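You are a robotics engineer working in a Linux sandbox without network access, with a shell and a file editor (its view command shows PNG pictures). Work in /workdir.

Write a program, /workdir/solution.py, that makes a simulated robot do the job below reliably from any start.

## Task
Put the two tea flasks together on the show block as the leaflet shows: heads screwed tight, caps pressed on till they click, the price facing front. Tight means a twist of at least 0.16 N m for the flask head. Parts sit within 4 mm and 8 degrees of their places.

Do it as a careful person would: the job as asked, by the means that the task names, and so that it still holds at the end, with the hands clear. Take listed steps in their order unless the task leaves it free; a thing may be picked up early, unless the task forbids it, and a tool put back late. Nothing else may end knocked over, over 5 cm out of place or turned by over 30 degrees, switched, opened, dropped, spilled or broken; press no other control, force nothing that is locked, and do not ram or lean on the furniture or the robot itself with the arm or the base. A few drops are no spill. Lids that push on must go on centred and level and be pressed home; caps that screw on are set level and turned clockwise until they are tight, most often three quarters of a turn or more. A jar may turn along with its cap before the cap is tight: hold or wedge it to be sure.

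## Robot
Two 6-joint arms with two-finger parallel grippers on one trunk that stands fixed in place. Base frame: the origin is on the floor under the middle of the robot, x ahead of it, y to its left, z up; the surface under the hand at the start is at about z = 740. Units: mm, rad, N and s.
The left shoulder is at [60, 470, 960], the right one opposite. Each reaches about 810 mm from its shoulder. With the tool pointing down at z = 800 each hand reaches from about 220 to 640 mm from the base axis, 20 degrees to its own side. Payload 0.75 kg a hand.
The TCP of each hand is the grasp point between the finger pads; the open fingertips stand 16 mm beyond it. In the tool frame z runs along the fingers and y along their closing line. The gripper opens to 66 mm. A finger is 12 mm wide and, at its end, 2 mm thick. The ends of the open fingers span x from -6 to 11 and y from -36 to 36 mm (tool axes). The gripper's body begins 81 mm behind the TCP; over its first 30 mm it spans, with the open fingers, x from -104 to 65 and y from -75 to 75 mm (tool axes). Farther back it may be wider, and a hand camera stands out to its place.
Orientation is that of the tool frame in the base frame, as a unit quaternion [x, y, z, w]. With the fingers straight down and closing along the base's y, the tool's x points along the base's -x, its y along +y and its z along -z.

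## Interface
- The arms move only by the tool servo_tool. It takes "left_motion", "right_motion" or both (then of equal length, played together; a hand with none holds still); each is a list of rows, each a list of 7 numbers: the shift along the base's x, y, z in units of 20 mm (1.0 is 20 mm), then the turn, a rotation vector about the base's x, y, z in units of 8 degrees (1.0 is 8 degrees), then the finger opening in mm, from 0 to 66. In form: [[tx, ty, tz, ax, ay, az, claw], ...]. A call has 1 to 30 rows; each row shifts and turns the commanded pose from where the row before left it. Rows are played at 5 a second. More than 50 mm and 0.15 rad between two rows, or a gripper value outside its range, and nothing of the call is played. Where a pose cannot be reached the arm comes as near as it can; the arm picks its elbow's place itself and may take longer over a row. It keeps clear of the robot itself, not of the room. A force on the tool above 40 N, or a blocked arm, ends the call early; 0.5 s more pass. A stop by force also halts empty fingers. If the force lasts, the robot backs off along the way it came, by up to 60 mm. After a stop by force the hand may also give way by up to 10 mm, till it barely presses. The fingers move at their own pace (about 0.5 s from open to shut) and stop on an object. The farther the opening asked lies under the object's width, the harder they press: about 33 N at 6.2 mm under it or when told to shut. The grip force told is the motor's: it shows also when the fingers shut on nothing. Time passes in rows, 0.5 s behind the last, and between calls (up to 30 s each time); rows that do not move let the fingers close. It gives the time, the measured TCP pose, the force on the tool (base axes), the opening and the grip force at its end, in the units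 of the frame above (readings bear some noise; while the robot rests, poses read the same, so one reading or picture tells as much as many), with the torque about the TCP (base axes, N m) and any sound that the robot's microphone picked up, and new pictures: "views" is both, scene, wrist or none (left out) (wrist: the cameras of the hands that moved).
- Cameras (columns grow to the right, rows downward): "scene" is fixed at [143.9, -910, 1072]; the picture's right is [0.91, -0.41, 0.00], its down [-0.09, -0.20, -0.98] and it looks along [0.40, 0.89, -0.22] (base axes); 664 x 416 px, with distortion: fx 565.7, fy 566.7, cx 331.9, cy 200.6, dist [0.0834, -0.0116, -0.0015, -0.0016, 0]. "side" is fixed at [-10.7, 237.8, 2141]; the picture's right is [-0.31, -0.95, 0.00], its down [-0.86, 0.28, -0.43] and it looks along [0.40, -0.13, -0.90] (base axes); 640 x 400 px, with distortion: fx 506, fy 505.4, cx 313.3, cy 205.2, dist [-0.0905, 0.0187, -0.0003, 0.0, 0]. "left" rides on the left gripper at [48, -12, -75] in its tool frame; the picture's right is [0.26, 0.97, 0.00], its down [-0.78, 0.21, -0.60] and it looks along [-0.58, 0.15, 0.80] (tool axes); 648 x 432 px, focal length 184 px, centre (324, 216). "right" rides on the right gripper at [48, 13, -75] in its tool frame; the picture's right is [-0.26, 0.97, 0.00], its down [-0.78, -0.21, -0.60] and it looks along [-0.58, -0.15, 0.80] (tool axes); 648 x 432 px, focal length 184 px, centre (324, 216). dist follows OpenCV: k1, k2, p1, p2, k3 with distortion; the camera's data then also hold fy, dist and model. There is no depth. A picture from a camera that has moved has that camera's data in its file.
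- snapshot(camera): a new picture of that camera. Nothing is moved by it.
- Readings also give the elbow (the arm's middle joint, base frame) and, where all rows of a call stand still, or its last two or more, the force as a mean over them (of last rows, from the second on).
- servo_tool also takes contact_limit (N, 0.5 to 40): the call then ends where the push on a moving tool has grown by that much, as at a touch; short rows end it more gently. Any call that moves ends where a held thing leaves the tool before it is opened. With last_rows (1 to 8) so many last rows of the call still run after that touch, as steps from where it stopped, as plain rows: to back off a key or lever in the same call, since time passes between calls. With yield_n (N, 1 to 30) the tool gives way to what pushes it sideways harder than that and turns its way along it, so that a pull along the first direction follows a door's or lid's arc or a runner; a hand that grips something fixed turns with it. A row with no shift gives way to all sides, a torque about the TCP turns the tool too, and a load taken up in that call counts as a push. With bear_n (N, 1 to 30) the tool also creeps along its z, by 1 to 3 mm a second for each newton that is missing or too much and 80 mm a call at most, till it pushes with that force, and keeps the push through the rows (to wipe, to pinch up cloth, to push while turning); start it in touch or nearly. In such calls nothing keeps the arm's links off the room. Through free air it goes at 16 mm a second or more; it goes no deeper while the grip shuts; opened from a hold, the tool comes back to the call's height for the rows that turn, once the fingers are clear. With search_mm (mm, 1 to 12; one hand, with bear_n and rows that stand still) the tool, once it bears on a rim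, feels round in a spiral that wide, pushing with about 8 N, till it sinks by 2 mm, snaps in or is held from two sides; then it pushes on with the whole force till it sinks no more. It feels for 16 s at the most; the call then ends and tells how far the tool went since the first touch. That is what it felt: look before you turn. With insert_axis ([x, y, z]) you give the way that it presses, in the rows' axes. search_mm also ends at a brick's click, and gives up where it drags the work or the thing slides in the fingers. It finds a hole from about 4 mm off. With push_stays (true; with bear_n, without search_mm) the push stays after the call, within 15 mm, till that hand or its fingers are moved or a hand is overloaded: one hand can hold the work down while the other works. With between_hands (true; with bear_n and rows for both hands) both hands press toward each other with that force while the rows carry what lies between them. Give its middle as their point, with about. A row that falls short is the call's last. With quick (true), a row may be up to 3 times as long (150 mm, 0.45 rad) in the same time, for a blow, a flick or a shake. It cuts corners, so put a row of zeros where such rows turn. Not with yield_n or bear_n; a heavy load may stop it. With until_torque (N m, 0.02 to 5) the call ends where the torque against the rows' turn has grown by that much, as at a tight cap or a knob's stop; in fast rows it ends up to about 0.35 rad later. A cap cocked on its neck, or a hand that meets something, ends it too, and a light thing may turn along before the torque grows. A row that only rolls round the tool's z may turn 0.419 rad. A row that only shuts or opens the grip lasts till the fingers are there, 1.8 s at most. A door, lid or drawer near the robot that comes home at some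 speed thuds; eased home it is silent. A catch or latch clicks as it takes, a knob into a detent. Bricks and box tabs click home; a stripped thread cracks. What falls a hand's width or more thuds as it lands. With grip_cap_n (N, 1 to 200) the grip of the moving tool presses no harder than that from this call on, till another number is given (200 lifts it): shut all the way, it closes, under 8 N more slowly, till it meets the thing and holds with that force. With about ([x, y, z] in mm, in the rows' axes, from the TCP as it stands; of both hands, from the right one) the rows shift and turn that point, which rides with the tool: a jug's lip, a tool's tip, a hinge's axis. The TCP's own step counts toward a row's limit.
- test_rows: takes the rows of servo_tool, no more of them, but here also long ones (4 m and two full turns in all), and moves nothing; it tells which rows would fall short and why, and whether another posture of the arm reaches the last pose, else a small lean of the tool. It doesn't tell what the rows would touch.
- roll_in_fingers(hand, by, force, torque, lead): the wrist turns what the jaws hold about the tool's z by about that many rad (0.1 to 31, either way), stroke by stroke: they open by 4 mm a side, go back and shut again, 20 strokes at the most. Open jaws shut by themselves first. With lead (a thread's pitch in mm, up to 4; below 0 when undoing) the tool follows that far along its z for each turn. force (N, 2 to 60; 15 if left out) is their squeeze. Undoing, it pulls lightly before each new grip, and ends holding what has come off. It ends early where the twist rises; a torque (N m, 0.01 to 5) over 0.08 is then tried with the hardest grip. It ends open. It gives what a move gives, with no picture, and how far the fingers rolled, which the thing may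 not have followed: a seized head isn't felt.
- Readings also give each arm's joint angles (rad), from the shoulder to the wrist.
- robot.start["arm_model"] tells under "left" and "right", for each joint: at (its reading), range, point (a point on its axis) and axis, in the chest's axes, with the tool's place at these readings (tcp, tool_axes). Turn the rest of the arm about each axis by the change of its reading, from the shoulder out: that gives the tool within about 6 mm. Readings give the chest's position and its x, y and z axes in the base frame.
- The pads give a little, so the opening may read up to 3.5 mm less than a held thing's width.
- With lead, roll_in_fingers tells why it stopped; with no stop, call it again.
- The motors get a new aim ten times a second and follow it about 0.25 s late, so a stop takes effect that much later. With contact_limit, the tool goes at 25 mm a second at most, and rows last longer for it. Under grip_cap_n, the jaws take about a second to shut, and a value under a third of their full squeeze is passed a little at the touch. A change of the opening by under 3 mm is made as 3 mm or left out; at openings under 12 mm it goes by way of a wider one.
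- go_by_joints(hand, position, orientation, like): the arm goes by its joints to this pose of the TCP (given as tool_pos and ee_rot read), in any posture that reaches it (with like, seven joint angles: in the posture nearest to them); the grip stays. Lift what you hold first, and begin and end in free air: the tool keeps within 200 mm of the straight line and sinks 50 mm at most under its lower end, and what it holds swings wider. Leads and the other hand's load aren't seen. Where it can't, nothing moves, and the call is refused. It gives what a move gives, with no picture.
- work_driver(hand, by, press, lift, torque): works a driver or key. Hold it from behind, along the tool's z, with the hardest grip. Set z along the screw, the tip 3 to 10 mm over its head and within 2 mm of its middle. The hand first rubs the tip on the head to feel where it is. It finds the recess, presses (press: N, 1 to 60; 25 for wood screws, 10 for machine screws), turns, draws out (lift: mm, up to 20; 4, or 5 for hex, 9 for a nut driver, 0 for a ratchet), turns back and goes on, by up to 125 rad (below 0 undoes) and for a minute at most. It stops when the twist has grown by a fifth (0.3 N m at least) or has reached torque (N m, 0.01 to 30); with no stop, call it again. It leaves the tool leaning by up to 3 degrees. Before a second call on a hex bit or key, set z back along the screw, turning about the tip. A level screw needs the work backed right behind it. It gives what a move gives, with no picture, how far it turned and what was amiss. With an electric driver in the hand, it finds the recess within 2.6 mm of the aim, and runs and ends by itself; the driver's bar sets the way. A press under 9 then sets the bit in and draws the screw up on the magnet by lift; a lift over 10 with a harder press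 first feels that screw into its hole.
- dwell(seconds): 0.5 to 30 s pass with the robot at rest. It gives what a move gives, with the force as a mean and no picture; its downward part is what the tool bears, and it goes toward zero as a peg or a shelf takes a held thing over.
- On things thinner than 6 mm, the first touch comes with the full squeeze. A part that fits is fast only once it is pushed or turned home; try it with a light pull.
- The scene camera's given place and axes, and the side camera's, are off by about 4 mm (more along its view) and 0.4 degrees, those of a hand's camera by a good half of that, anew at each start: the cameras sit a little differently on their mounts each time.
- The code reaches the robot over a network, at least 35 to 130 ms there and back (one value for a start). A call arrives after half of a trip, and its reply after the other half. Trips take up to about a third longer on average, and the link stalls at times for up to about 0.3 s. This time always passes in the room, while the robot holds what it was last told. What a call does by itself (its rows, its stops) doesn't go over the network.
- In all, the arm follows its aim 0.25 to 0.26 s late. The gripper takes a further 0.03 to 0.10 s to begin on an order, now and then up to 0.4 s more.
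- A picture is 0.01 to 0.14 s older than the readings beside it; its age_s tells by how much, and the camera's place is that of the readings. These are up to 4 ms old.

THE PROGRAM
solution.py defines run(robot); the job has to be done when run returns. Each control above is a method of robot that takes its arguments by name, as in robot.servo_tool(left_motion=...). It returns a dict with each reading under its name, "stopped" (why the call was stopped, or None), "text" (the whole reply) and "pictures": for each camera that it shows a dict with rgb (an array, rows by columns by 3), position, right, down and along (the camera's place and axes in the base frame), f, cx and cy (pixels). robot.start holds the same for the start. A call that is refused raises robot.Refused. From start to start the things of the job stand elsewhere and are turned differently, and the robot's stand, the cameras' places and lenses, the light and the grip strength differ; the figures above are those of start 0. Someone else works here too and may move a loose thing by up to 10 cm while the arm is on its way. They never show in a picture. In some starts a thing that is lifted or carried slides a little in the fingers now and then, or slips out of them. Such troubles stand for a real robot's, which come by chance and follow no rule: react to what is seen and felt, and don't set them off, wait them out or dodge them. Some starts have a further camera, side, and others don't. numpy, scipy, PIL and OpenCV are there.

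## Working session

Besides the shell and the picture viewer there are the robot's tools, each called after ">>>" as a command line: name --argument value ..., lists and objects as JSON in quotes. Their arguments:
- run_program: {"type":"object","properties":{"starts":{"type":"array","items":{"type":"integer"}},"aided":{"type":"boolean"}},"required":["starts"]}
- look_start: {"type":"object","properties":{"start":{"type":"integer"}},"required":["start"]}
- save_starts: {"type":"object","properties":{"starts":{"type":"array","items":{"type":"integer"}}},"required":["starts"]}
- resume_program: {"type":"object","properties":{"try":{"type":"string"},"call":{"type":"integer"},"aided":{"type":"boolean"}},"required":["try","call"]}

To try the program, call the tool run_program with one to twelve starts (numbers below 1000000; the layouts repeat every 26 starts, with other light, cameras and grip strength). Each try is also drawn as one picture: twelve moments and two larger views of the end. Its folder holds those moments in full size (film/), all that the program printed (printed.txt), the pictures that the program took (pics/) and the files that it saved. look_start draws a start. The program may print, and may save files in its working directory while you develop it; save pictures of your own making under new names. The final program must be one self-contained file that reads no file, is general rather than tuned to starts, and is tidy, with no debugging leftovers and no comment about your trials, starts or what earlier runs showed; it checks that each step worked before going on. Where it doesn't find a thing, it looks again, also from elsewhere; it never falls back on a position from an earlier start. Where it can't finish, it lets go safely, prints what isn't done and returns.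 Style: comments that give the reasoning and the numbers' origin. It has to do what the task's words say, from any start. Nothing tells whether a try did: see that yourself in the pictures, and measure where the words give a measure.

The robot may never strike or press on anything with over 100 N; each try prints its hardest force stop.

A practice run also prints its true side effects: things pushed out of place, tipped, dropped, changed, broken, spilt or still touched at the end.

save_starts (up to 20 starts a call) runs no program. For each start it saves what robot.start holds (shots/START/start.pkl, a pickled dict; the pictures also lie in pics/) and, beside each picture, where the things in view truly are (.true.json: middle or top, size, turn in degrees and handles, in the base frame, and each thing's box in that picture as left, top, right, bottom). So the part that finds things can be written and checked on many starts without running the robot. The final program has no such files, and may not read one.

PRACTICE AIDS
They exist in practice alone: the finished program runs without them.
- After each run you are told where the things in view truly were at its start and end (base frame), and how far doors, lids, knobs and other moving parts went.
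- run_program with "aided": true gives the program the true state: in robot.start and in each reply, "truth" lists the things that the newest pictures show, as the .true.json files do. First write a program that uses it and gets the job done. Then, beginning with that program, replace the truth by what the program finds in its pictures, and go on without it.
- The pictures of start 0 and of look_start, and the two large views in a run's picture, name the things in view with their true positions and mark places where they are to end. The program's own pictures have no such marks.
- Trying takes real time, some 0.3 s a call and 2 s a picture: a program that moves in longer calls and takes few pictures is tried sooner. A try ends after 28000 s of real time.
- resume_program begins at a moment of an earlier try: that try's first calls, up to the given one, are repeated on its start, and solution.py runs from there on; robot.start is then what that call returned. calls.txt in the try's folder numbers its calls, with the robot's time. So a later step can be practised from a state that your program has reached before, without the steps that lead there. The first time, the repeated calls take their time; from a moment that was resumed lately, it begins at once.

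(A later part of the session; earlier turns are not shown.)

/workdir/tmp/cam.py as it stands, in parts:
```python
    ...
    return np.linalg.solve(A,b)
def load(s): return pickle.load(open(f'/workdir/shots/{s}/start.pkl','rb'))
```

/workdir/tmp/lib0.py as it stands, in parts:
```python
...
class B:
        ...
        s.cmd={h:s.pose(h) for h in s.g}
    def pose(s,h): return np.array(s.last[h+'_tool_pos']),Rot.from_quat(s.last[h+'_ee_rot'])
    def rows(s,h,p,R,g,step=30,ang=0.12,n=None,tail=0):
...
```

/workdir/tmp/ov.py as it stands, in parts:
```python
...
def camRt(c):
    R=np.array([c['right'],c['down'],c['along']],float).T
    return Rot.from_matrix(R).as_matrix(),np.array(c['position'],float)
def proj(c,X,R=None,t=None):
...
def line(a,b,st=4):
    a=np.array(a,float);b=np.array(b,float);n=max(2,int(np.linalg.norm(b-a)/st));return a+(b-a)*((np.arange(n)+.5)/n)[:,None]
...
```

View /workdir/tmp/m.png

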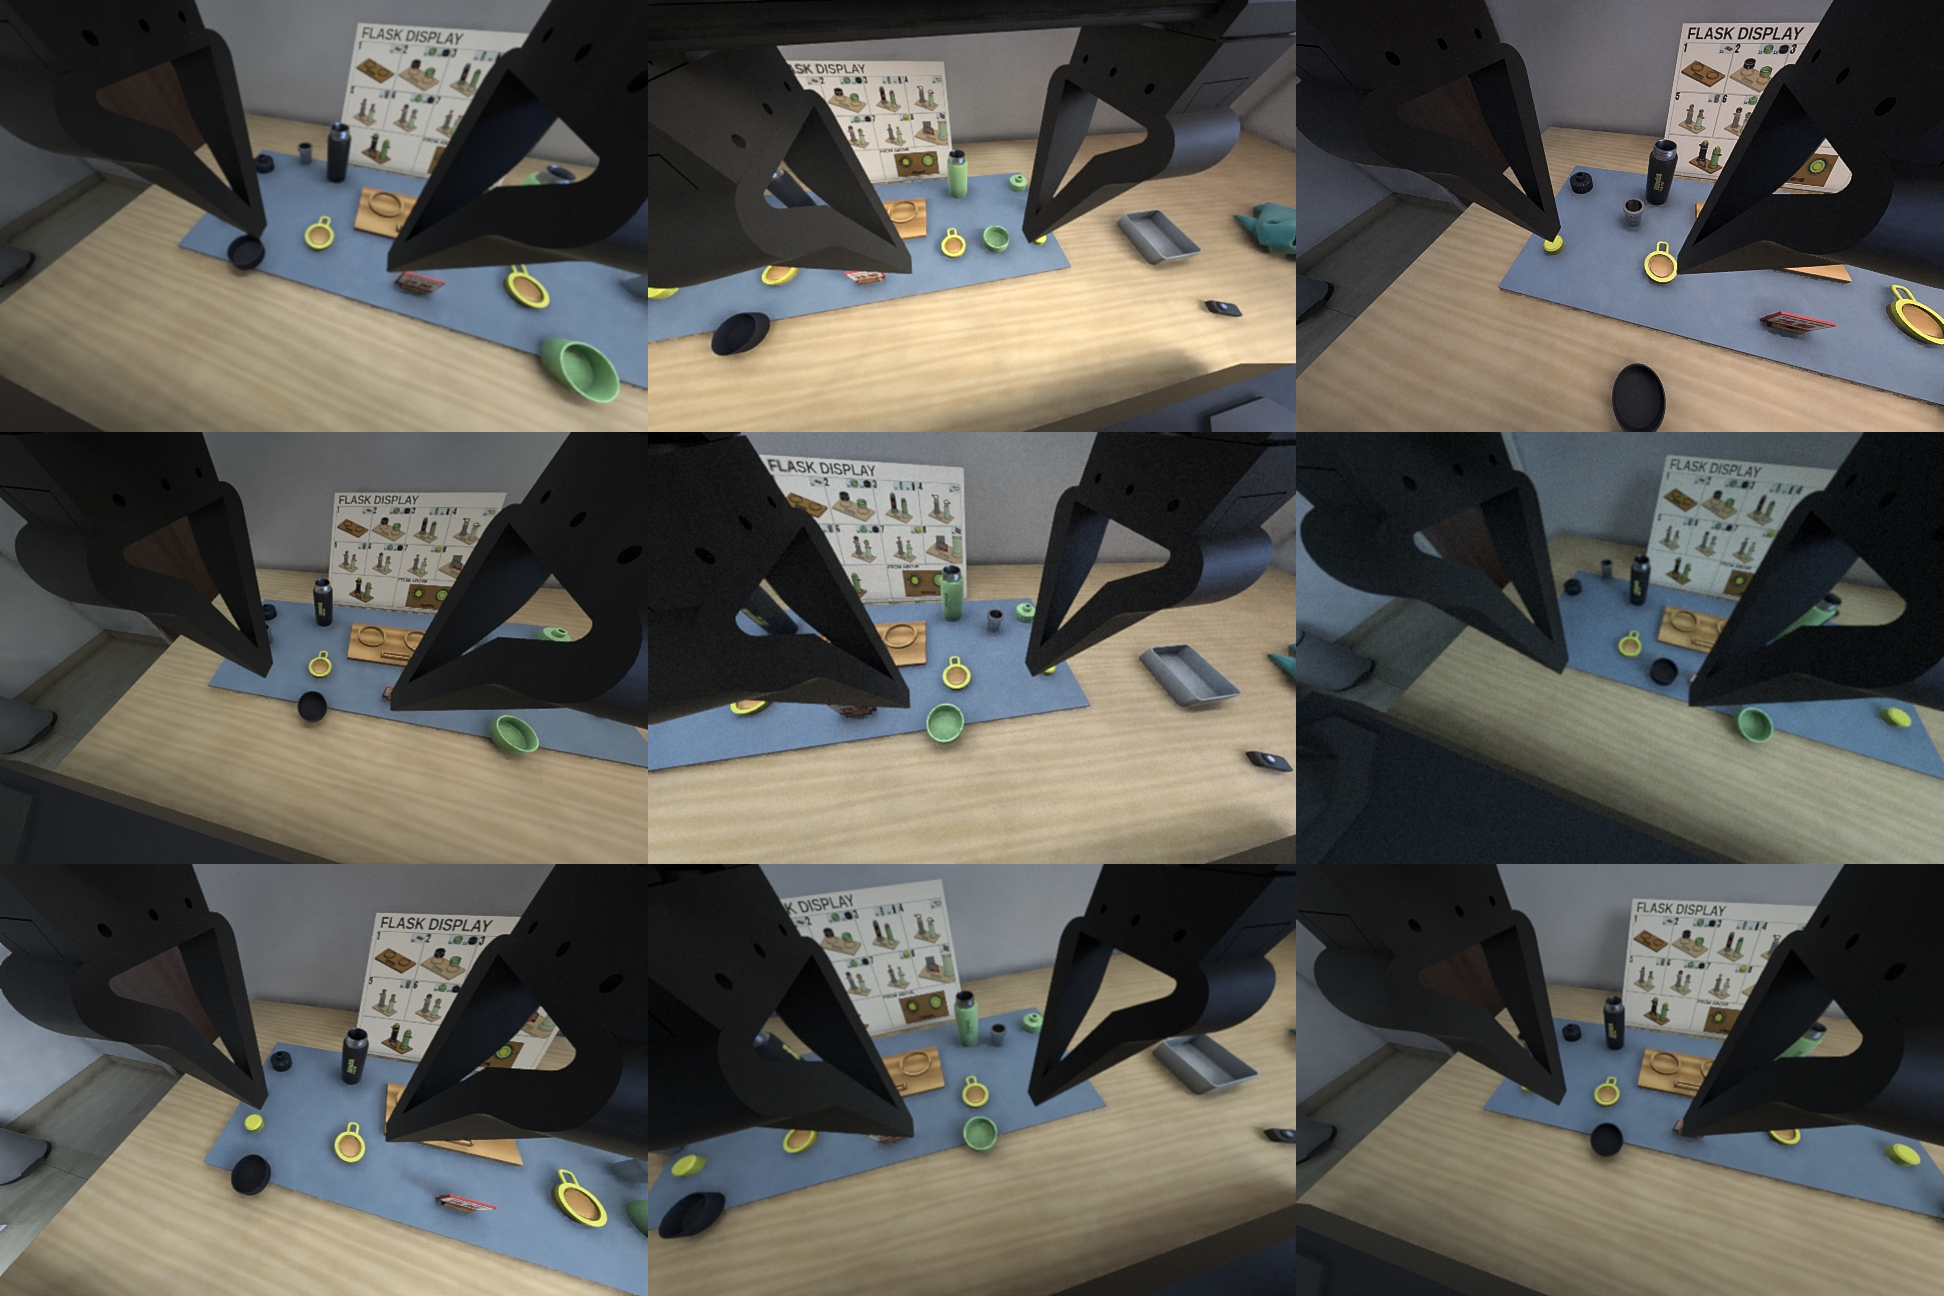

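```bash
mkdir -p /workdir/src; cd /workdir/src; cat > a_geom.py <<'E'
import itertools

import cv2
import numpy as np
from scipy.spatial import ConvexHull
from scipy.spatial.transform import Rotation

# ----------------------------------------------------------------------------
# Poses are 4 x 4 matrices, lengths are mm.
# ----------------------------------------------------------------------------
EX, EY, EZ = np.eye(3)
DEG = np.pi / 180


def unit(v):
    v = np.asarray(v, float)
    return v / np.maximum(np.linalg.norm(v, axis=-1, keepdims=True), 1e-9)


def rot(vector):
    return Rotation.from_rotvec(vector).as_matrix()


def rotvec(matrix):
    return Rotation.from_matrix(matrix[:3, :3]).as_rotvec()


def pose(t=(0, 0, 0), R=np.eye(3)):
    T = np.eye(4)
    T[:3, :3], T[:3, 3] = R, t
    return T


def inv(T):
    return pose(-T[:3, :3].T @ T[:3, 3], T[:3, :3].T)


def apply(T, points):
    return np.asarray(points, float) @ T[:3, :3].T + T[:3, 3]


def shifted(T, by):
    return pose(T[:3, 3] + by, T[:3, :3])


def turned(T, vector, about):
    R = rot(vector)
    return pose(R @ (T[:3, 3] - about) + about, R @ T[:3, :3])


def angle_between(a, b):
    return np.arccos(np.clip(unit(a) @ unit(b), -1, 1))


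def wrap(angle):
    return (angle + np.pi) % (2 * np.pi) - np.pi


def heading(vector):
    return np.arctan2(vector[1], vector[0])
E
cat > c_vision.py <<'E'


# ----------------------------------------------------------------------------
# Shapes: what hides what, and which edges a camera should see.
# ----------------------------------------------------------------------------
class Shape:
    """Tubes (round the own z) and convex solids, with the edges worth matching."""

    def __init__(self, tubes=(), solids=(), circles=(), lines=(), flanks=None):
        self.tubes = list(tubes)                # (inner radius, outer radius, low z, high z)
        self.solids = [np.asarray(s, float) for s in solids]
        self.planes = [np.unique(ConvexHull(s).equations.round(5), axis=0) for s in self.solids]
        self.circles = list(circles)            # (radius, z) or (radius, z, x, y)
        self.lines = [np.asarray(line, float) for line in lines]
        self.flanks = [t[1:] for t in self.tubes] if flanks is None else list(flanks)

    def edges(self, eye, spacing):
        """Points and tangents of the edges; the flanks of a tube depend on the eye."""
        points, tangents, lines = [], [], list(self.lines)
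        for radius, z in self.circles:
            a = np.linspace(0, 2 * np.pi, max(16, int(2 * np.pi * radius / spacing)), endpoint=False)
            points.append(np.c_[radius * np.cos(a), radius * np.sin(a), z + 0 * a])
            tangents.append(np.c_[-np.sin(a), np.cos(a), 0 * a])
        for radius, low, high in self.flanks:
            if np.hypot(*eye[:2]) > 1.05 * radius:
                for a in heading(eye) + np.array([-1, 1]) * np.arccos(radius / np.hypot(*eye[:2])):
                    x, y = radius * np.cos(a), radius * np.sin(a)
                    lines.append(np.array([[x, y, low], [x, y, high]]))
        for a, b in lines:
            n = max(2, int(np.linalg.norm(b - a) / spacing))
            points.append(a + (b - a) * ((np.arange(n) + 0.5) / n)[:, None])
            tangents.append(np.tile(unit(b - a), (n, 1)))
        return (np.vstack(points), np.vstack(tangents)) if points else (np.zeros((0, 3)),) * 2

    def hides(self, points, eye, slack=0.4):
        """Whether the way from each point to the eye runs through the shape, shrunk by slack."""
        way = eye - points
        hidden = np.zeros(len(points), bool)
        with np.errstate(divide='ignore', invalid='ignore'):
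            a = (way[:, :2] ** 2).sum(1)
            mid = -(points[:, :2] * way[:, :2]).sum(1) / a
            nearest = (points[:, :2] ** 2).sum(1) - a * mid ** 2
            for inner, outer, low, high in self.tubes:
                t0, t1 = (low + slack - points[:, 2]) / way[:, 2], (high - slack - points[:, 2]) / way[:, 2]
                half = np.sqrt(((outer - slack) ** 2 - nearest) / a)
                enter = np.maximum(np.maximum(np.minimum(t0, t1), mid - half), 0)
                leave = np.minimum(np.minimum(np.maximum(t0, t1), mid + half), 1)
                bore = np.sqrt(((inner + slack) ** 2 - nearest) / a) if inner else np.nan
                hidden |= (enter < leave) & ~((enter > mid - bore) & (leave < mid + bore))
            for planes in self.planes:
                height, rate = points @ planes[:, :3].T + planes[:, 3] + slack, way @ planes[:, :3].T
                t = -height / np.where(rate == 0, 1e-12, rate)
                hidden |= np.where(rate < 0, t, 0).max(1).clip(0) < np.where(rate >= 0, t, 1).min(1).clip(None, 1)
        return hidden


def box(x, y, z):
    return np.array(list(itertools.product(x, y, z)), float)


def outline(x, y, z):
    corners = [(x[0], y[0], z), (x[1], y[0], z), (x[1], y[1], z), (x[0], y[1], z)]
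    return list(zip(corners, corners[1:] + corners[:1]))


class Body:
    def __init__(self, shape, T):
        self.shape, self.T = shape, T


class Picture:
    """One camera picture; T is the camera's pose (right, down, along) as far as it is known."""

    def __init__(self, data):
        self.rgb = cv2.GaussianBlur(np.asarray(data['rgb'], np.float32), (0, 0), 0.6)
        # In logarithms a shadow shifts all three colours alike and exposure drops out.
        self.log = np.log(self.rgb + 12)
        axes = Rotation.from_matrix(np.array([data['right'], data['down'], data['along']]).T)
        self.T = pose(data['position'], axes.as_matrix())
        self.f = np.array([data['f'], data.get('fy', data['f'])])
        self.centre = np.array([data['cx'], data['cy']]) - PIXEL_ORIGIN
        self.dist = data.get('dist')
        self.size = np.array(self.rgb.shape[1::-1])

    def project(self, points, T=None):
        p = apply(inv(self.T if T is None else T), points)
        xy = p[..., :2] / np.maximum(p[..., 2:], 1e-3)
        if self.dist is not None:
            k1, k2, p1, p2, k3 = self.dist
            xy = xy.clip(-1.2, 1.2)     # the lens polynomial folds back far outside the picture
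            x, y = xy[..., 0], xy[..., 1]
            r2 = x * x + y * y
            gain = 1 + r2 * (k1 + r2 * (k2 + r2 * k3))
            xy = np.stack([x * gain + 2 * p1 * x * y + p2 * (r2 + 2 * x * x),
                           y * gain + 2 * p2 * x * y + p1 * (r2 + 2 * y * y)], -1)
        return xy * self.f + self.centre

    def shows(self, uv, margin=3):
        return ((uv > margin) & (uv < self.size - 1 - margin)).all(-1)

    def at(self, image, uv):
        flat = np.asarray(uv, np.float32).reshape(-1, 2)
        pad = np.zeros((-len(flat) % 1000, 2), np.float32)      # remap wants a 2-D map of modest size
        grid = np.vstack([flat, pad]).reshape(-1, 1000, 2)
        out = cv2.remap(image, grid, None, cv2.INTER_LINEAR, borderMode=cv2.BORDER_REPLICATE)
        return out.reshape(-1, *image.shape[2:])[:len(flat)].reshape(*np.shape(uv)[:-1], *image.shape[2:])


PIXEL_ORIGIN = 0.5
E
cd ../tmp; python3 - <<'E'
from ov import *
st,log=pickle.load(open('../runs/006_start0/log.pkl','rb'))
L=[l for l in log if l['r'].get('pictures')]
ims=[]
for i in [5,24]:
    im=L[i]['r']['pictures'][L[i]['h']]['rgb'][...,::-1].astype(np.float32)
    im=(np.log(im+6)-np.log(10))/(np.log(150)-np.log(10))*255
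    im=cv2.resize(np.clip(im,0,255).astype(np.uint8),None,fx=2.5,fy=2.5,interpolation=cv2.INTER_CUBIC)[330:]
    for u in range(0,648,50): cv2.putText(im,str(u),(int(u*2.5),12),0,.5,(0,0,255)); cv2.line(im,(int(u*2.5),0),(int(u*2.5),20),(0,0,255))
    for v in range(150,432,50): cv2.putText(im,str(v),(0,int(v*2.5)-330),0,.5,(0,0,255)); cv2.line(im,(0,int(v*2.5)-330),(30,int(v*2.5)-330),(0,0,255))
    ims.append(im)
grid(ims,1)
E
```

```text
(no output)
```

View /workdir/tmp/m.png

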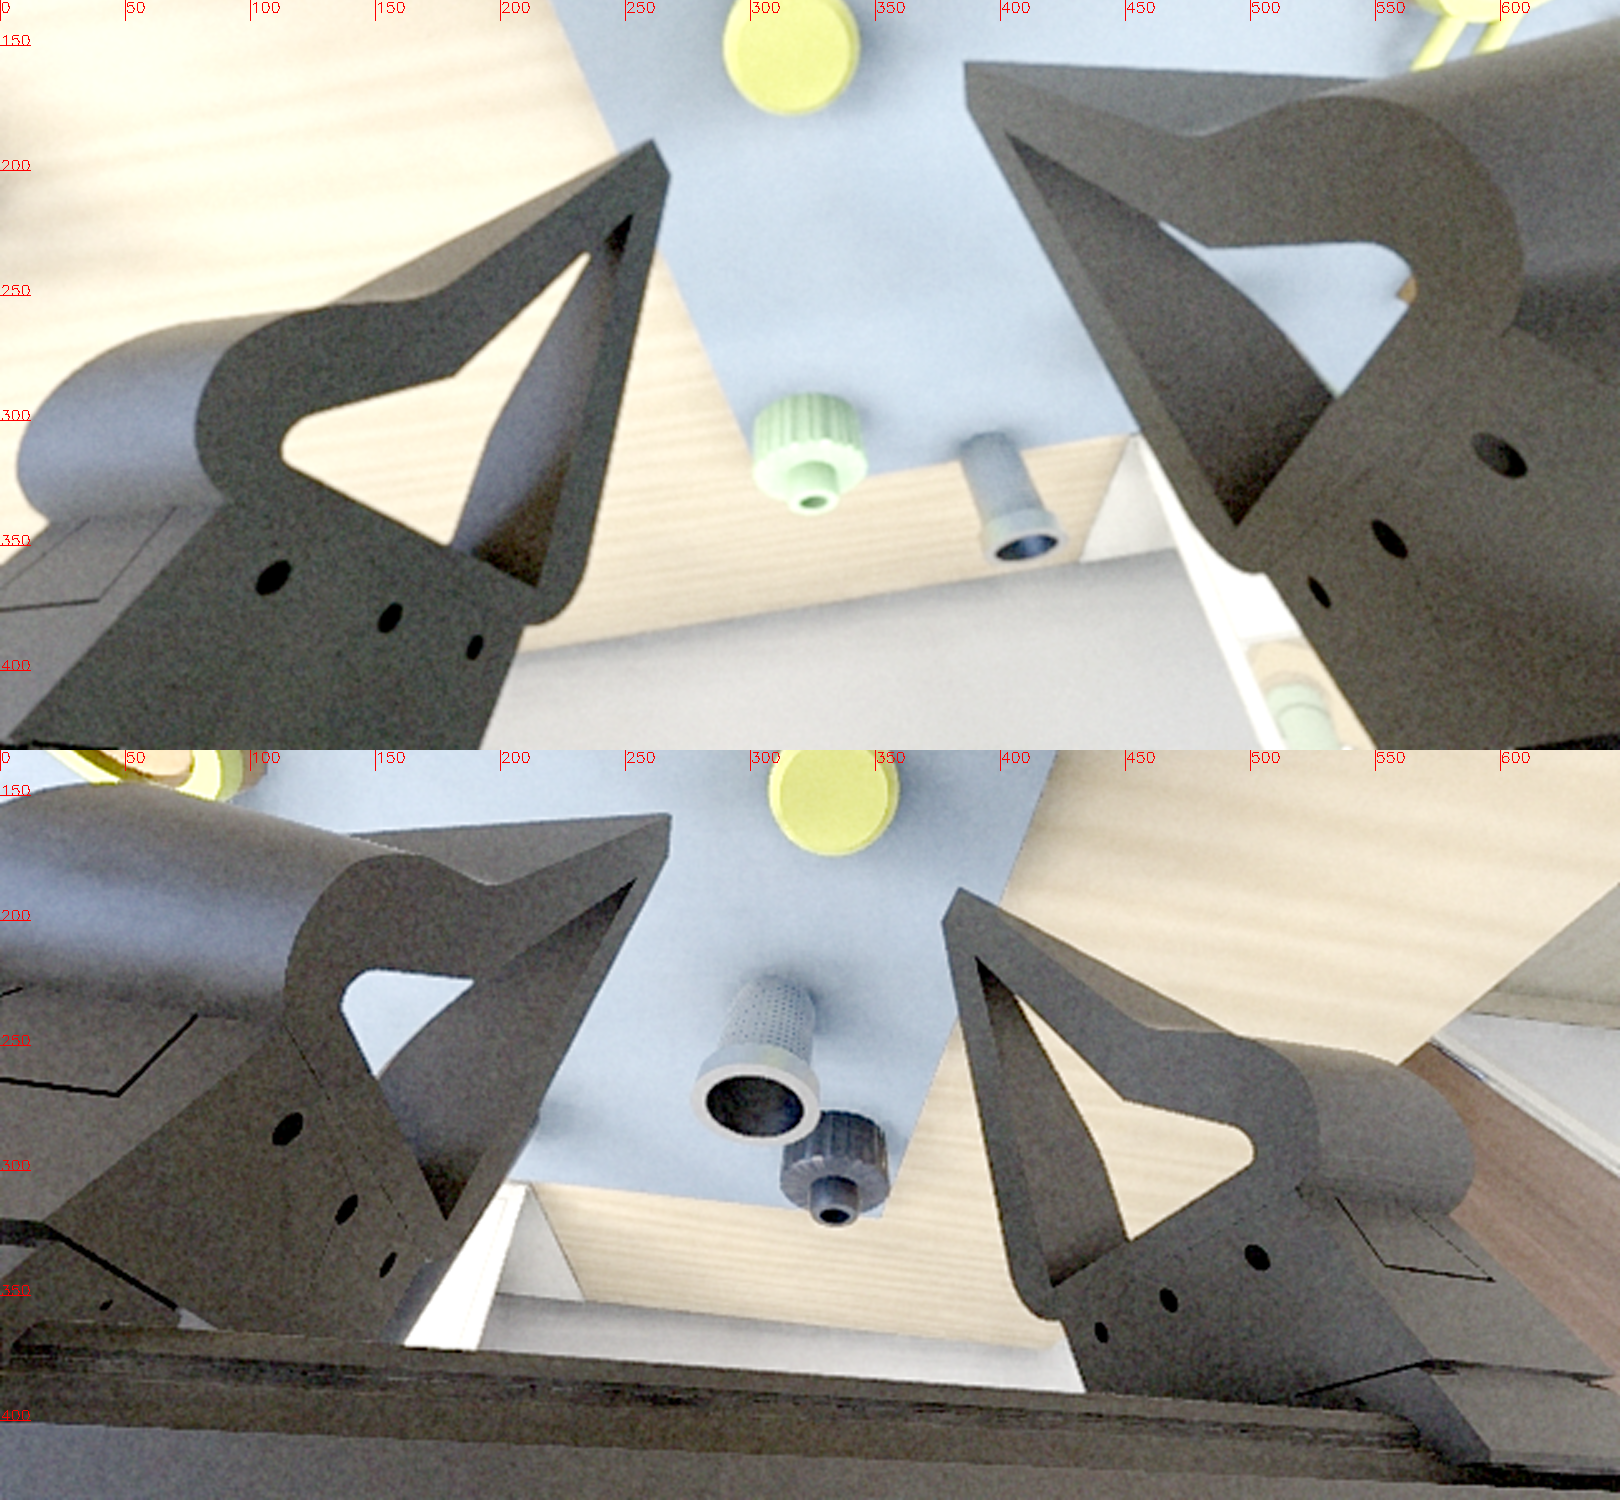

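```bash
cd /workdir/tmp; python3 - <<'E'
import numpy as np
from scipy.optimize import least_squares
from scipy.spatial.transform import Rotation as Rot
np.set_printoptions(precision=2,suppress=True,linewidth=170)
names='tipA tipB apex kink back s1 s2 s3 okink notch'.split()
obs={('right',-1):[(652,139),(671,176),(632,215),(456,375),(538,586),(273,577),(389,618),(474,646),(432,296),(523,626)],
('right',1):[(965,62),(967,103),(1007,132),(1210,246),(1237,526),(1499,455),(1389,538),(1319,592),(1198,137),(1265,573)],
('left',-1):[(670,815),(668,855),(636,878),(473,981),(446,1219),(287,1129),(346,1209),(388,1264),(497,884),(425,1260)],
('left',1):[(960,888),(942,922),(975,956),(1123,1098),(1051,1286),(1257,1257),(1168,1300),(1101,1332),(1150,1028),(1059,1320)]}
O={k:(np.array(v)+.5-[0,750*(k[0]=='left')])/2.5+[0,132] for k,v in obs.items()}
nom={}
for h,s in [('left',-1),('right',1)]:
    R=Rot.from_matrix(np.array([[-.2588*s,.9659,0],[-.776,-.208*s,-.596],[-.576,-.154*s,.803]]).T).as_matrix(); nom[h]=(R,np.array([47.8,12.8*s,-75.4]))
def cams(x): return {h:(Rot.from_rotvec(x[6*i:6*i+3]).as_matrix()@nom[h][0],Rot.from_rotvec(x[6*i:6*i+3]).apply(nom[h][1])+x[6*i+3:6*i+6]) for i,h in enumerate(nom)}
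def res(x):
    C=cams(x);P=x[12:].reshape(-1,3);r=[]
    for (h,s),o in O.items():
        Y=(P*[1,s,1]-C[h][1])@C[h][0]; r.append((Y[:,:2]/Y[:,2:]*184.5+[324,216]-o).ravel())
    r+=[[(P[0,1]+P[1,1]-66.1)*10,(P[5,2]-P[7,2])*10],x[3:6]*.1,x[9:12]*.1]
    return np.concatenate(r)
P0=np.array([[6,33,16],[-6,33,16],[0,33,0],[10,33,-30],[-15,33,-55],[15,33,-65],[0,33,-65],[-15,33,-65],[18,33,-30],[-20,33,-58.]])
s=least_squares(res,np.r_[np.zeros(12),P0.ravel()]); print(np.sqrt(np.mean(s.fun**2)))
print(np.degrees(s.x[:3]),s.x[3:6],np.degrees(s.x[6:9]),s.x[9:12])
for n,p in zip(names,s.x[12:].reshape(-1,3)): print(n,p)
E
```

```text
0.5049394986510181
[-0.19  0.04 -0.31] [ 1.43 -0.77 -3.33] [ 0.18  0.53 -0.44] [-1.43 -0.76  3.33]
tipA [ 9.57 33.18 16.86]
tipB [ 0.48 32.92 16.57]
apex [ 3.16 34.82 -1.22]
kink [ 10.28  40.02 -40.61]
back [-16.42  40.06 -53.49]
s1 [ 12.59  40.94 -60.22]
s2 [  0.9   40.62 -60.22]
s3 [-10.54  40.23 -60.22]
okink [ 19.64  39.18 -36.53]
notch [-16.87  40.02 -57.34]
```

```bash
cd /workdir/src; cat > c_vision.py <<'E'


# ----------------------------------------------------------------------------
# Shapes: what hides what, and which edges a camera should see.
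# ----------------------------------------------------------------------------
class Shape:
    """Tubes (round the own z) and convex solids, with the edges worth matching.

    step is the direction in log-RGB in which the colour changes from the shape to
    whatever lies behind its outline; None where that can go either way.
    """

    def __init__(self, tubes=(), solids=(), circles=(), lines=(), flanks=None, step=None):
        self.tubes = list(tubes)                # (inner radius, outer radius, low z, high z)
        self.solids = [np.asarray(s, float) for s in solids]
        self.planes = [np.unique(ConvexHull(s).equations.round(5), axis=0) for s in self.solids]
        self.circles = list(circles)            # (radius, z)
        self.lines = [np.asarray(line, float) for line in lines]
        self.flanks = [t[1:] for t in self.tubes] if flanks is None else list(flanks)
        self.step = np.zeros(3) if step is None else unit(step)

    def edges(self, eye, spacing):
        """Points and tangents of the edges; the flanks of a tube depend on the eye."""
        points, tangents, lines = [], [], list(self.lines)
        for radius, z in self.circles:
            a = np.linspace(0, 2 * np.pi, max(24, int(2 * np.pi * radius / spacing)), endpoint=False)
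            points.append(np.c_[radius * np.cos(a), radius * np.sin(a), z + 0 * a])
            tangents.append(np.c_[-np.sin(a), np.cos(a), 0 * a])
        for radius, low, high in self.flanks:
            if np.hypot(*eye[:2]) > 1.05 * radius:
                for a in heading(eye) + np.array([-1, 1]) * np.arccos(radius / np.hypot(*eye[:2])):
                    x, y = radius * np.cos(a), radius * np.sin(a)
                    lines.append(np.array([[x, y, low], [x, y, high]]))
        for a, b in lines:
            n = max(2, int(np.linalg.norm(b - a) / spacing))
            points.append(a + (b - a) * ((np.arange(n) + 0.5) / n)[:, None])
            tangents.append(np.tile(unit(b - a), (n, 1)))
        return (np.vstack(points), np.vstack(tangents)) if points else (np.zeros((0, 3)),) * 2

    def hides(self, points, eye, slack=0.2):
        """Whether the way from each point to the eye runs through the shape, shrunk by slack."""
        way = eye - points
        hidden = np.zeros(len(points), bool)
        with np.errstate(divide='ignore', invalid='ignore'):
            a = (way[:, :2] ** 2).sum(1)
            mid = -(points[:, :2] * way[:, :2]).sum(1) / a
            nearest = (points[:, :2] ** 2).sum(1) - a * mid ** 2
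            for inner, outer, low, high in self.tubes:
                t0, t1 = (low + slack - points[:, 2]) / way[:, 2], (high - slack - points[:, 2]) / way[:, 2]
                half = np.sqrt(((outer - slack) ** 2 - nearest) / a)
                enter = np.maximum(np.maximum(np.minimum(t0, t1), mid - half), 0)
                leave = np.minimum(np.minimum(np.maximum(t0, t1), mid + half), 1)
                bore = np.sqrt(((inner + slack) ** 2 - nearest) / a) if inner else np.nan
                hidden |= (enter < leave) & ~((enter > mid - bore) & (leave < mid + bore))
            for planes in self.planes:
                height, rate = points @ planes[:, :3].T + planes[:, 3] + slack, way @ planes[:, :3].T
                t = -height / np.where(rate == 0, 1e-12, rate)
                hidden |= np.where(rate < 0, t, 0).max(1).clip(0) < np.where(rate >= 0, t, 1).min(1).clip(None, 1)
        return hidden


def box(x, y, z):
    return np.array(list(itertools.product(x, y, z)), float)


def loop(corners):
    corners = list(corners)
    return list(zip(corners, corners[1:] + corners[:1]))


def outline(x, y, z):
    return loop([(x[0], y[0], z), (x[1], y[0], z), (x[1], y[1], z), (x[0], y[1], z)])


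class Body:
    def __init__(self, shape, T):
        self.shape, self.T = shape, T

    def hides(self, points, eye, slack=0.2):
        local = np.linalg.inv(self.T)
        return self.shape.hides(apply(local, points), apply(local, eye), slack)


class Picture:
    """One camera picture; T is the camera's pose (right, down, along) as far as it is known."""

    def __init__(self, data):
        self.rgb = cv2.GaussianBlur(np.asarray(data['rgb'], np.float32), (0, 0), 0.6)
        # In logarithms a shadow shifts all three colours alike and exposure drops out.
        self.log = np.log(self.rgb + 12)
        axes = Rotation.from_matrix(np.array([data['right'], data['down'], data['along']]).T)
        self.T = pose(data['position'], axes.as_matrix())
        self.f = np.array([data['f'], data.get('fy', data['f'])])
        self.centre = np.array([data['cx'], data['cy']]) - 0.5      # counted from the first pixel's middle
        self.dist = data.get('dist')
        self.size = np.array(self.rgb.shape[1::-1])
        self.screens = []                       # bodies in the way that ride with this camera

    @property
    def eye(self):
        return self.T[:3, 3]

    def project(self, points):
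        p = apply(inv(self.T), points)
        xy = p[..., :2] / np.maximum(p[..., 2:], 1e-3)
        if self.dist is not None:
            k1, k2, p1, p2, k3 = self.dist
            xy = xy.clip(-1.2, 1.2)             # the lens polynomial folds back far outside the picture
            x, y = xy[..., 0], xy[..., 1]
            r2 = x * x + y * y
            gain = 1 + r2 * (k1 + r2 * (k2 + r2 * k3))
            xy = np.stack([x * gain + 2 * p1 * x * y + p2 * (r2 + 2 * x * x),
                           y * gain + 2 * p2 * x * y + p1 * (r2 + 2 * y * y)], -1)
        return xy * self.f + self.centre

    def shows(self, uv, margin=3):
        return ((uv > margin) & (uv < self.size - 1 - margin)).all(-1)

    def screened(self, points, slack=-1.0):
        hidden = np.zeros(len(points), bool)
        for body in self.screens:
            hidden |= body.hides(apply(inv(self.T), points), np.zeros(3), slack)
        return hidden

    def at(self, image, uv):
        flat = np.asarray(uv, np.float32).reshape(-1, 2)
        pad = np.zeros((1000 - len(flat) % 1000, 2), np.float32)    # remap wants a 2-D map of modest size
        grid = np.vstack([flat, pad]).reshape(-1, 1000, 2)
        out = cv2.remap(image, grid, None, cv2.INTER_LINEAR, borderMode=cv2.BORDER_REPLICATE)
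        return out.reshape(-1, *image.shape[2:])[:len(flat)].reshape(*np.shape(uv)[:-1], *image.shape[2:])


class Edges:
    """The edges of some bodies that a picture should show, and the colour steps found across them."""

    def __init__(self, picture, bodies, others, reach, outlines_only=False, gap_px=3.0):
        self.picture, eye = picture, picture.eye
        points, tangents, steps, owners = [], [], [], []
        for k, body in enumerate(bodies):
            local = apply(np.linalg.inv(body.T), eye)
            p, t = body.shape.edges(local, max(1.0, gap_px * np.linalg.norm(local) / picture.f[0]))
            # An edge with the shape on just one side of it is part of the outline.
            side, far = 0.8 * unit(np.cross(t, p - local)), local + 3 * (p - local)
            inside = (body.shape.hides(far + 3 * side, local, 0).astype(int)
                      - body.shape.hides(far - 3 * side, local, 0))
            keep = (inside != 0) if outlines_only else np.ones(len(p), bool)
            points.append(apply(body.T, p[keep]))
            tangents.append(t[keep] @ body.T[:3, :3].T)
            steps.append(inside[keep, None] * body.shape.step * np.linalg.det(body.T))
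            owners.append(np.full(keep.sum(), k))
        points, tangents, steps, owners = (np.concatenate(a) for a in (points, tangents, steps, owners))
        seen = picture.shows(picture.project(points)) & ~picture.screened(points)
        for body in bodies:
            seen[seen] = ~body.hides(points[seen], eye)
        for body in others:
            seen[seen] = ~body.hides(points[seen], eye, -0.5)
        self.points, self.steps, self.owners = points[seen], steps[seen], owners[seen]
        self.uv = picture.project(self.points)
        along = unit(picture.project(self.points + 0.1 * tangents[seen]) - self.uv)
        self.normals = np.c_[-along[:, 1], along[:, 0]]
        self.search(along, reach)

    def search(self, along, reach):
        """Up to six colour steps within reach of each point, to a fraction of a pixel."""
        picture = self.picture
        s = np.arange(-reach - 2, reach + 2.1, 0.5 if reach < 8 else 1.0)
        k = int(round(1 / (s[1] - s[0])))
        uv = self.uv[:, None] + s[:, None] * self.normals[:, None]
        profile = sum(picture.at(picture.rgb, uv + d * along[:, None]) for d in (-1.2, 0, 1.2)) / 3
        # Differences of the plain values put an edge where it is; dividing by the brightness
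        # a little farther off on both sides weighs it the same in light and in shade.
        level = cv2.blur(profile, (6 * k + 1, 1))[:, k:-k] + 12 if len(uv) else profile[:, k:-k]
        change = (profile[:, 2 * k:] - profile[:, :-2 * k]) / level
        signed = self.steps.any(1)[:, None]
        strength = np.where(signed, (change * self.steps[:, None]).sum(2), np.linalg.norm(change, axis=2))
        before, here, after = strength[:, :-2], strength[:, 1:-1], strength[:, 2:]
        peak = (here > before) & (here >= after) & (here > 0.02) & picture.shows(uv[:, k + 1:-k - 1], 1)
        place = s[k + 1:-k - 1] + (after - before) / np.maximum(2 * here - before - after, 1e-6) / (2 * k)
        best = np.argsort(-np.where(peak, here, 0), axis=1)[:, :6]
        self.offsets = np.take_along_axis(place, best, 1)
        found = np.take_along_axis(np.where(peak, here, 0), best, 1)
        self.weights = found ** 2 / (found ** 2 + 0.1 ** 2)     # grain stays under 0.05, true edges pass 0.1

    def shift(self, move):
        return ((self.picture.project(apply(move, self.points)) - self.uv) * self.normals).sum(1)

    def pull(self, shift, sigma):
        """How sure each point is to have its edge nearby, and how far off that lies (pixels)."""
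        miss = self.offsets - shift[:, None]
        vote = self.weights * np.exp(-0.5 * (miss / sigma) ** 2)
        total = vote.sum(1)
        return total / (total + 0.15), (vote * miss).sum(1) / np.maximum(total, 1e-9)

    def support(self, shift=0.0, sigma=1.0):
        miss = self.offsets - np.reshape(shift, (-1, 1))
        return (self.weights * np.exp(-0.5 * (miss / sigma) ** 2)).max(1, initial=0)


def freedom(shift=(0, 0, 0), turn=(0, 0, 0), axes=np.eye(3)):
    """One column (shift, turn) for each way that a thing may be off, scaled to one sigma (mm, degrees)."""
    B = np.zeros((6, 6))
    B[:3, :3], B[3:, 3:] = axes * np.broadcast_to(shift, 3), axes * np.broadcast_to(turn, 3) * DEG
    return B[:, B.any(0)]


class Fit:
    """The rigid move that lays the bodies' edges on those in the pictures.

    stages are (search reach in pixels, outlines only). Each stage shares every point out
    among the steps found near it, with a window that narrows from round to round.
    """

    def __init__(self, pictures, bodies, others, about, free, stages=((6, False), (3, False)), start=None):
        def move(a):
            twist = free @ a
            return shifted(turned(np.eye(4), twist[3:], about), twist[:3])

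        a = np.zeros(free.shape[1]) if start is None else np.array(start, float)
        for reach, outlines_only in stages:
            placed = [Body(b.shape, move(a) @ b.T) for b in bodies]
            self.edges = [Edges(p, placed, others, reach, outlines_only) for p in pictures]
            back = inv(move(a))
            shifts = [e.shift(np.eye(4)) for e in self.edges]
            slopes = [np.stack([e.shift(move(a + 0.01 * d) @ back) / 0.01 for d in np.eye(len(a))], 1)
                      for e in self.edges]
            for sigma in np.geomspace(reach / 2, max(0.6, reach / 10), 8):
                info, gradient = np.eye(len(a)), -a
                for e, shift, J in zip(self.edges, shifts, slopes):
                    sure, miss = e.pull(shift, sigma)
                    # Neighbouring points err together, so each counts as if twice as noisy.
                    w = sure / (2 * sigma) ** 2
                    info, gradient = info + (J.T * w) @ J, gradient + J.T @ (w * miss)
                a = a + np.linalg.solve(info, gradient)
                shifts = [e.shift(move(a) @ back) for e in self.edges]
        self.move, self.a = move(a), a
        self.covariance = free @ np.linalg.inv(info) @ free.T
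        self.supports = [e.support(shift) for e, shift in zip(self.edges, shifts)]
        self.count = sum(len(s) for s in self.supports)
        self.support = sum(s.sum() for s in self.supports) / max(self.count, 1)
E
cat > ../tmp/dev.py <<'E'
import glob,pickle,time,sys,json
for _f in sorted(glob.glob('/workdir/src/[a-z]_*.py')): exec(compile(open(_f).read(),_f,'exec'))
np.set_printoptions(precision=2,suppress=True,linewidth=170)
def load(s): return pickle.load(open(f'/workdir/shots/{s}/start.pkl','rb'))
def truth(s):
    th={}
    for f in glob.glob(f'/workdir/shots/{s}/pics/*.true.json'):
        for t in json.load(open(f))['things']: th[(t['name'],tuple(t['centre']))]=t
    return list(th.values())
def show(pic,bodies=(),others=(),sc=1,crop=None,rot180=None,text='',gain=None,about=None,w=80):
    im=pic.rgb[...,::-1]; gain=gain or 200/np.percentile(im,97)
    im=cv2.resize(np.clip(255*(im*gain/255)**.8,0,255).astype(np.uint8),None,fx=sc,fy=sc,interpolation=cv2.INTER_CUBIC)
    if len(bodies):
        e=Edges(pic,bodies,others,3); s=e.support()
        for (u,v),k in zip(e.uv,s): cv2.circle(im,(int((u+.5)*sc),int((v+.5)*sc)),1 if sc>1.9 else 0,(255,0,255) if k>.3 else (0,0,255),-1)
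    if about is not None:
        u,v=pic.project(np.array(about,float)).clip(w,pic.size-w).astype(int); crop=(u-w,v-w,u+w,v+w)
    if crop: im=im[int(crop[1]*sc):int(crop[3]*sc),int(crop[0]*sc):int(crop[2]*sc)]
    if rot180 is None: rot180=pic.dist is None
    im=(im[::-1,::-1] if rot180 else im).copy()
    cv2.putText(im,str(text),(3,14),0,.45,(0,255,255)); return im
def grid(ims,cols,f='/workdir/tmp/m.png'):
    H=max(i.shape[0] for i in ims);W=max(i.shape[1] for i in ims)
    m=np.zeros((H*((len(ims)+cols-1)//cols),W*cols,3),np.uint8)
    for k,i in enumerate(ims): m[k//cols*H:k//cols*H+i.shape[0],k%cols*W:k%cols*W+i.shape[1]]=i
    cv2.imwrite(f,m)
def toolpose(r,h): return pose(r[h+'_tool_pos'],Rotation.from_quat(r[h+'_ee_rot']).as_matrix())
E
cd ../tmp; cat > t1.py <<'E'
from dev import *
st,log=pickle.load(open('../runs/006_start0/log.pkl','rb'))
L=[l for l in log if l['r'].get('pictures')]
MAT=Shape(solids=[box((-170,170),(-430,430),(-1,0))],lines=outline((-170,170),(-430,430),0),step=(1,0,-1))
BLK=Shape(solids=[box((-62.5,62.5),(-115,115),(0,12))],lines=outline((-62.5,62.5),(-115,115),0)+outline((-62.5,62.5),(-115,115),12),step=(-1,0,1))
F=np.array([(9.6,33,17),(.5,33,17),(-19,40,-55),(-17,40,-85),(24,41,-85),(30,41,-50),(20,39,-36),(9.6,36,17),(.5,36,17),(-17,62,-85),(24,62,-85),(30,62,-50),(20,56,-36),(-19,62,-55)])
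FIN=Shape(solids=[F,F*[1,-1,1],box((-30,22),(-75,75),(-110,-74))])
W=[Body(MAT,pose((553,0,748))),Body(BLK,pose((575.5,0,748)))]
ims=[]
for i,l in enumerate(L):
    h=l['h'];p=Picture(l['r']['pictures'][h]);T=toolpose(l['r'],h); M=inv(T)@p.T
    M[:3,3]+=np.array([1.43,-.77,-3.33]) if h=='left' else np.array([-1.43,-.76,3.33]); p.T=T@M
    p.screens=[Body(FIN,inv(M))]
    t=time.time()
    f=Fit([p],W,[],T[:3,3],freedom(8,4),stages=((50,True),(25,True),(10,True),(4,True)))
    p.T=inv(f.move)@p.T; E=inv(T)@p.T@inv(M)
    print(i,h[0],l['tag'][:14].ljust(14),'world',(p.T@inv(M))[:3,3]-T[:3,3],'tool',E[:3,3],rotvec(E)/DEG,f.count,round(f.support,2),np.sqrt(np.diag(f.covariance))[:3].round(1),round(time.time()-t,2))
    if i in [0,2,3,13,14,15,19,33,34]: ims.append(show(p,W,text=i))
grid(ims,3)
E
python3 t1.py
```

```text
0 r flask boot hi  world [-1.74 -3.88  4.27] tool [ 4.13 -0.87 -4.31] [-4.95  0.54  6.11] 332 0.65 [0.4 1.2 0.8] 0.03
1 r flask boot     world [ 5.19  2.75 -3.2 ] tool [-5.33 -2.59  3.09] [-3.71 -0.09  7.51] 303 0.62 [0.5 1.6 1. ] 0.03
2 r carry ring hi  world [-0.48 -3.83  4.61] tool [ 2.6  -2.78 -4.65] [-5.51  0.51  5.49] 277 0.76 [0.7 0.7 0.5] 0.02
3 r carry ring     world [ 3.56 -5.18  6.28] tool [ 0.08 -6.17 -6.39] [-5.35  1.29  6.65] 179 0.63 [0.9 0.4 0.6] 0.02
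4 r spout cap hi   world [0.16 1.12 4.01] tool [-0.28  1.13 -4.  ] [-5.24  0.48  6.24] 133 0.75 [2.7 1.9 3.4] 0.02
5 r spout cap      world [-0.99 -4.23 -0.32] tool [ 1.95 -3.89  0.28] [-4.43 -0.61  7.07] 76 0.59 [7.8 3.9 6.3] 0.01
6 r tea strainer h world [-0.8   1.25 -1.01] tool [0.85 1.4  0.74] [-1.53 -0.23  6.6 ] 98 0.71 [6.2 6.9 6.9] 0.02
7 r tea strainer   world [-2.89 -0.4  -1.6 ] tool [ 3.31  0.33 -0.17] [0.11 0.01 4.64] 73 0.15 [5.1 7.  5.5] 0.01
8 r flask head hi  world [ 1.25 -2.33  3.53] tool [-1.26 -2.39 -3.48] [-5.2   0.48  5.11] 86 0.59 [2.9 1.8 2.1] 0.01
9 r flask head     world [-0.01  1.75 -0.6 ] tool [-0.09  1.72  0.65] [ 0.33 -1.62  4.51] 34 0.6 [6.1 3.1 6.4] 0.01
10 r tea flask hi   world [ 1.98 -6.93  4.03] tool [ 0.03 -7.06 -4.28] [-5.31  0.51  5.61] 165 0.7 [1.3 0.7 0.3] 0.02
11 r tea flask      world [ 3.05 -8.72  3.86] tool [-0.82 -9.15 -3.99] [-4.6   0.87  6.79] 240 0.7 [0.8 0.7 0.4] 0.02
12 r price sign hi  world [-1.73 -5.64  1.51] tool [ 5.33 -2.09 -2.09] [-4.62  0.04  4.84] 298 0.65 [0.6 0.7 0.9] 0.03
13 r price sign     world [ 1.6  -7.09  3.33] tool [ 3.96 -5.56 -4.16] [-4.36  0.27  6.28] 333 0.61 [0.2 0.4 0.4] 0.03
14 r seat hi        world [ 3.99 -5.88  5.05] tool [-1.33 -7.   -5.02] [-4.52  1.08  6.5 ] 380 0.74 [0.5 0.5 0.7] 0.03
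15 r seat           world [  5.39 -10.01   4.95] tool [ -0.48 -11.12  -5.48] [-3.43  0.69  7.96] 281 0.7 [0.2 0.2 0.2] 0.03
16 r slot hi        world [ 1.66 -7.16  5.2 ] tool [ 1.63 -6.14 -6.38] [-4.03  0.45  6.81] 401 0.66 [0.4 0.4 0.4] 0.03
17 r slot           world [  5.83 -11.18   4.95] tool [  0.78 -11.9   -6.41] [-3.01  0.57  8.26] 381 0.66 [0.1 0.3 0.2] 0.03
18 r step           world [  8.17 -14.12   4.24] tool [ -0.51 -16.    -5.28] [-1.22  0.57  9.17] 358 0.69 [0.2 0.2 0.3] 0.03
19 l flask boot hi  world [-1.1  -0.93  0.9 ] tool [ 0.81 -1.19 -0.89] [ 3.11 -0.77 -3.39] 137 0.76 [1.8 2.5 6. ] 0.02
20 l flask boot     world [ 0.77 -0.06  2.74] tool [-0.75  0.1  -2.75] [ 2.47 -0.34 -4.35] 119 0.7 [0.2 1.4 2.6] 0.02
21 l carry ring hi  world [-1.99  2.43  3.24] tool [ 3.04  0.83 -3.23] [ 3.53 -0.7  -2.69] 258 0.78 [0.7 0.8 0.5] 0.02
22 l carry ring     world [0.06 2.   4.28] tool [ 1.14  1.62 -4.29] [ 3.33 -0.22 -3.42] 200 0.64 [0.6 0.3 0.5] 0.02
23 l spout cap hi   world [-0.98 -0.47  2.09] tool [ 0.9  -0.72 -2.05] [ 3.26 -0.68 -3.16] 133 0.76 [2.8 1.9 3.5] 0.02
24 l spout cap      world [-0.27  1.45  0.08] tool [ 0.6   1.35 -0.1 ] [ 2.73 -1.   -3.73] 76 0.74 [7.8 3.7 6.4] 0.01
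25 l tea strainer h world [-1.5  -0.24  1.26] tool [ 1.42 -0.6  -1.23] [ 2.99 -0.9  -2.66] 104 0.84 [1.5 2.9 1.9] 0.01
26 l tea strainer   world [2.02 0.76 1.55] tool [-1.77  1.15 -1.61] [ 3.08 -0.38 -3.26] 69 0.82 [3.  1.6 1.1] 0.01
27 l flask head hi  world [-1.24  0.89  1.38] tool [ 1.23  0.7  -1.49] [ 3.02 -0.72 -2.41] 78 0.85 [2.4 1.9 2.1] 0.01
28 l flask head     world [0.85 2.21 1.35] tool [-0.76  2.28 -1.3 ] [ 2.85 -0.4  -3.31] 34 0.83 [6.3 3.1 6.4] 0.01
29 l tea flask hi   world [-0.13  5.51  2.72] tool [ 1.4   4.95 -3.36] [ 3.42 -0.56 -3.02] 154 0.74 [1.4 0.7 0.3] 0.02
30 l tea flask      world [0.09 5.83 3.11] tool [ 0.62  5.32 -3.86] [ 2.83 -0.33 -3.74] 233 0.7 [0.8 0.8 0.3] 0.02
31 l price sign hi  world [-4.66  2.05  1.49] tool [ 4.32 -2.43 -1.87] [ 2.86 -1.18 -2.32] 292 0.69 [0.6 0.7 0.9] 0.02
32 l price sign     world [-1.88  2.58  3.57] tool [ 2.52  0.05 -4.08] [ 2.93 -0.87 -3.26] 330 0.64 [0.2 0.4 0.4] 0.03
33 l seat hi        world [-0.62  2.29  5.4 ] tool [-0.18  1.28 -5.76] [ 2.87 -0.35 -3.42] 347 0.78 [0.6 0.4 0.6] 0.03
34 l seat           world [0.83 4.24 4.53] tool [-0.26  3.76 -5.  ] [ 2.32 -0.46 -4.37] 297 0.74 [0.2 0.1 0.2] 0.03
35 l slot hi        world [-2.15  3.2   4.92] tool [ 1.66  0.63 -5.99] [ 2.61 -0.79 -3.57] 395 0.72 [0.4 0.4 0.4] 0.03
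36 l slot           world [0.29 4.71 5.4 ] tool [-0.03  3.43 -6.3 ] [ 2.12 -0.39 -4.54] 374 0.67 [0.1 0.4 0.3] 0.03
37 l step           world [2.11 6.   4.76] tool [-1.2   5.88 -5.21] [ 0.92 -0.33 -5.09] 329 0.66 [0.2 0.2 0.4] 0.04
```

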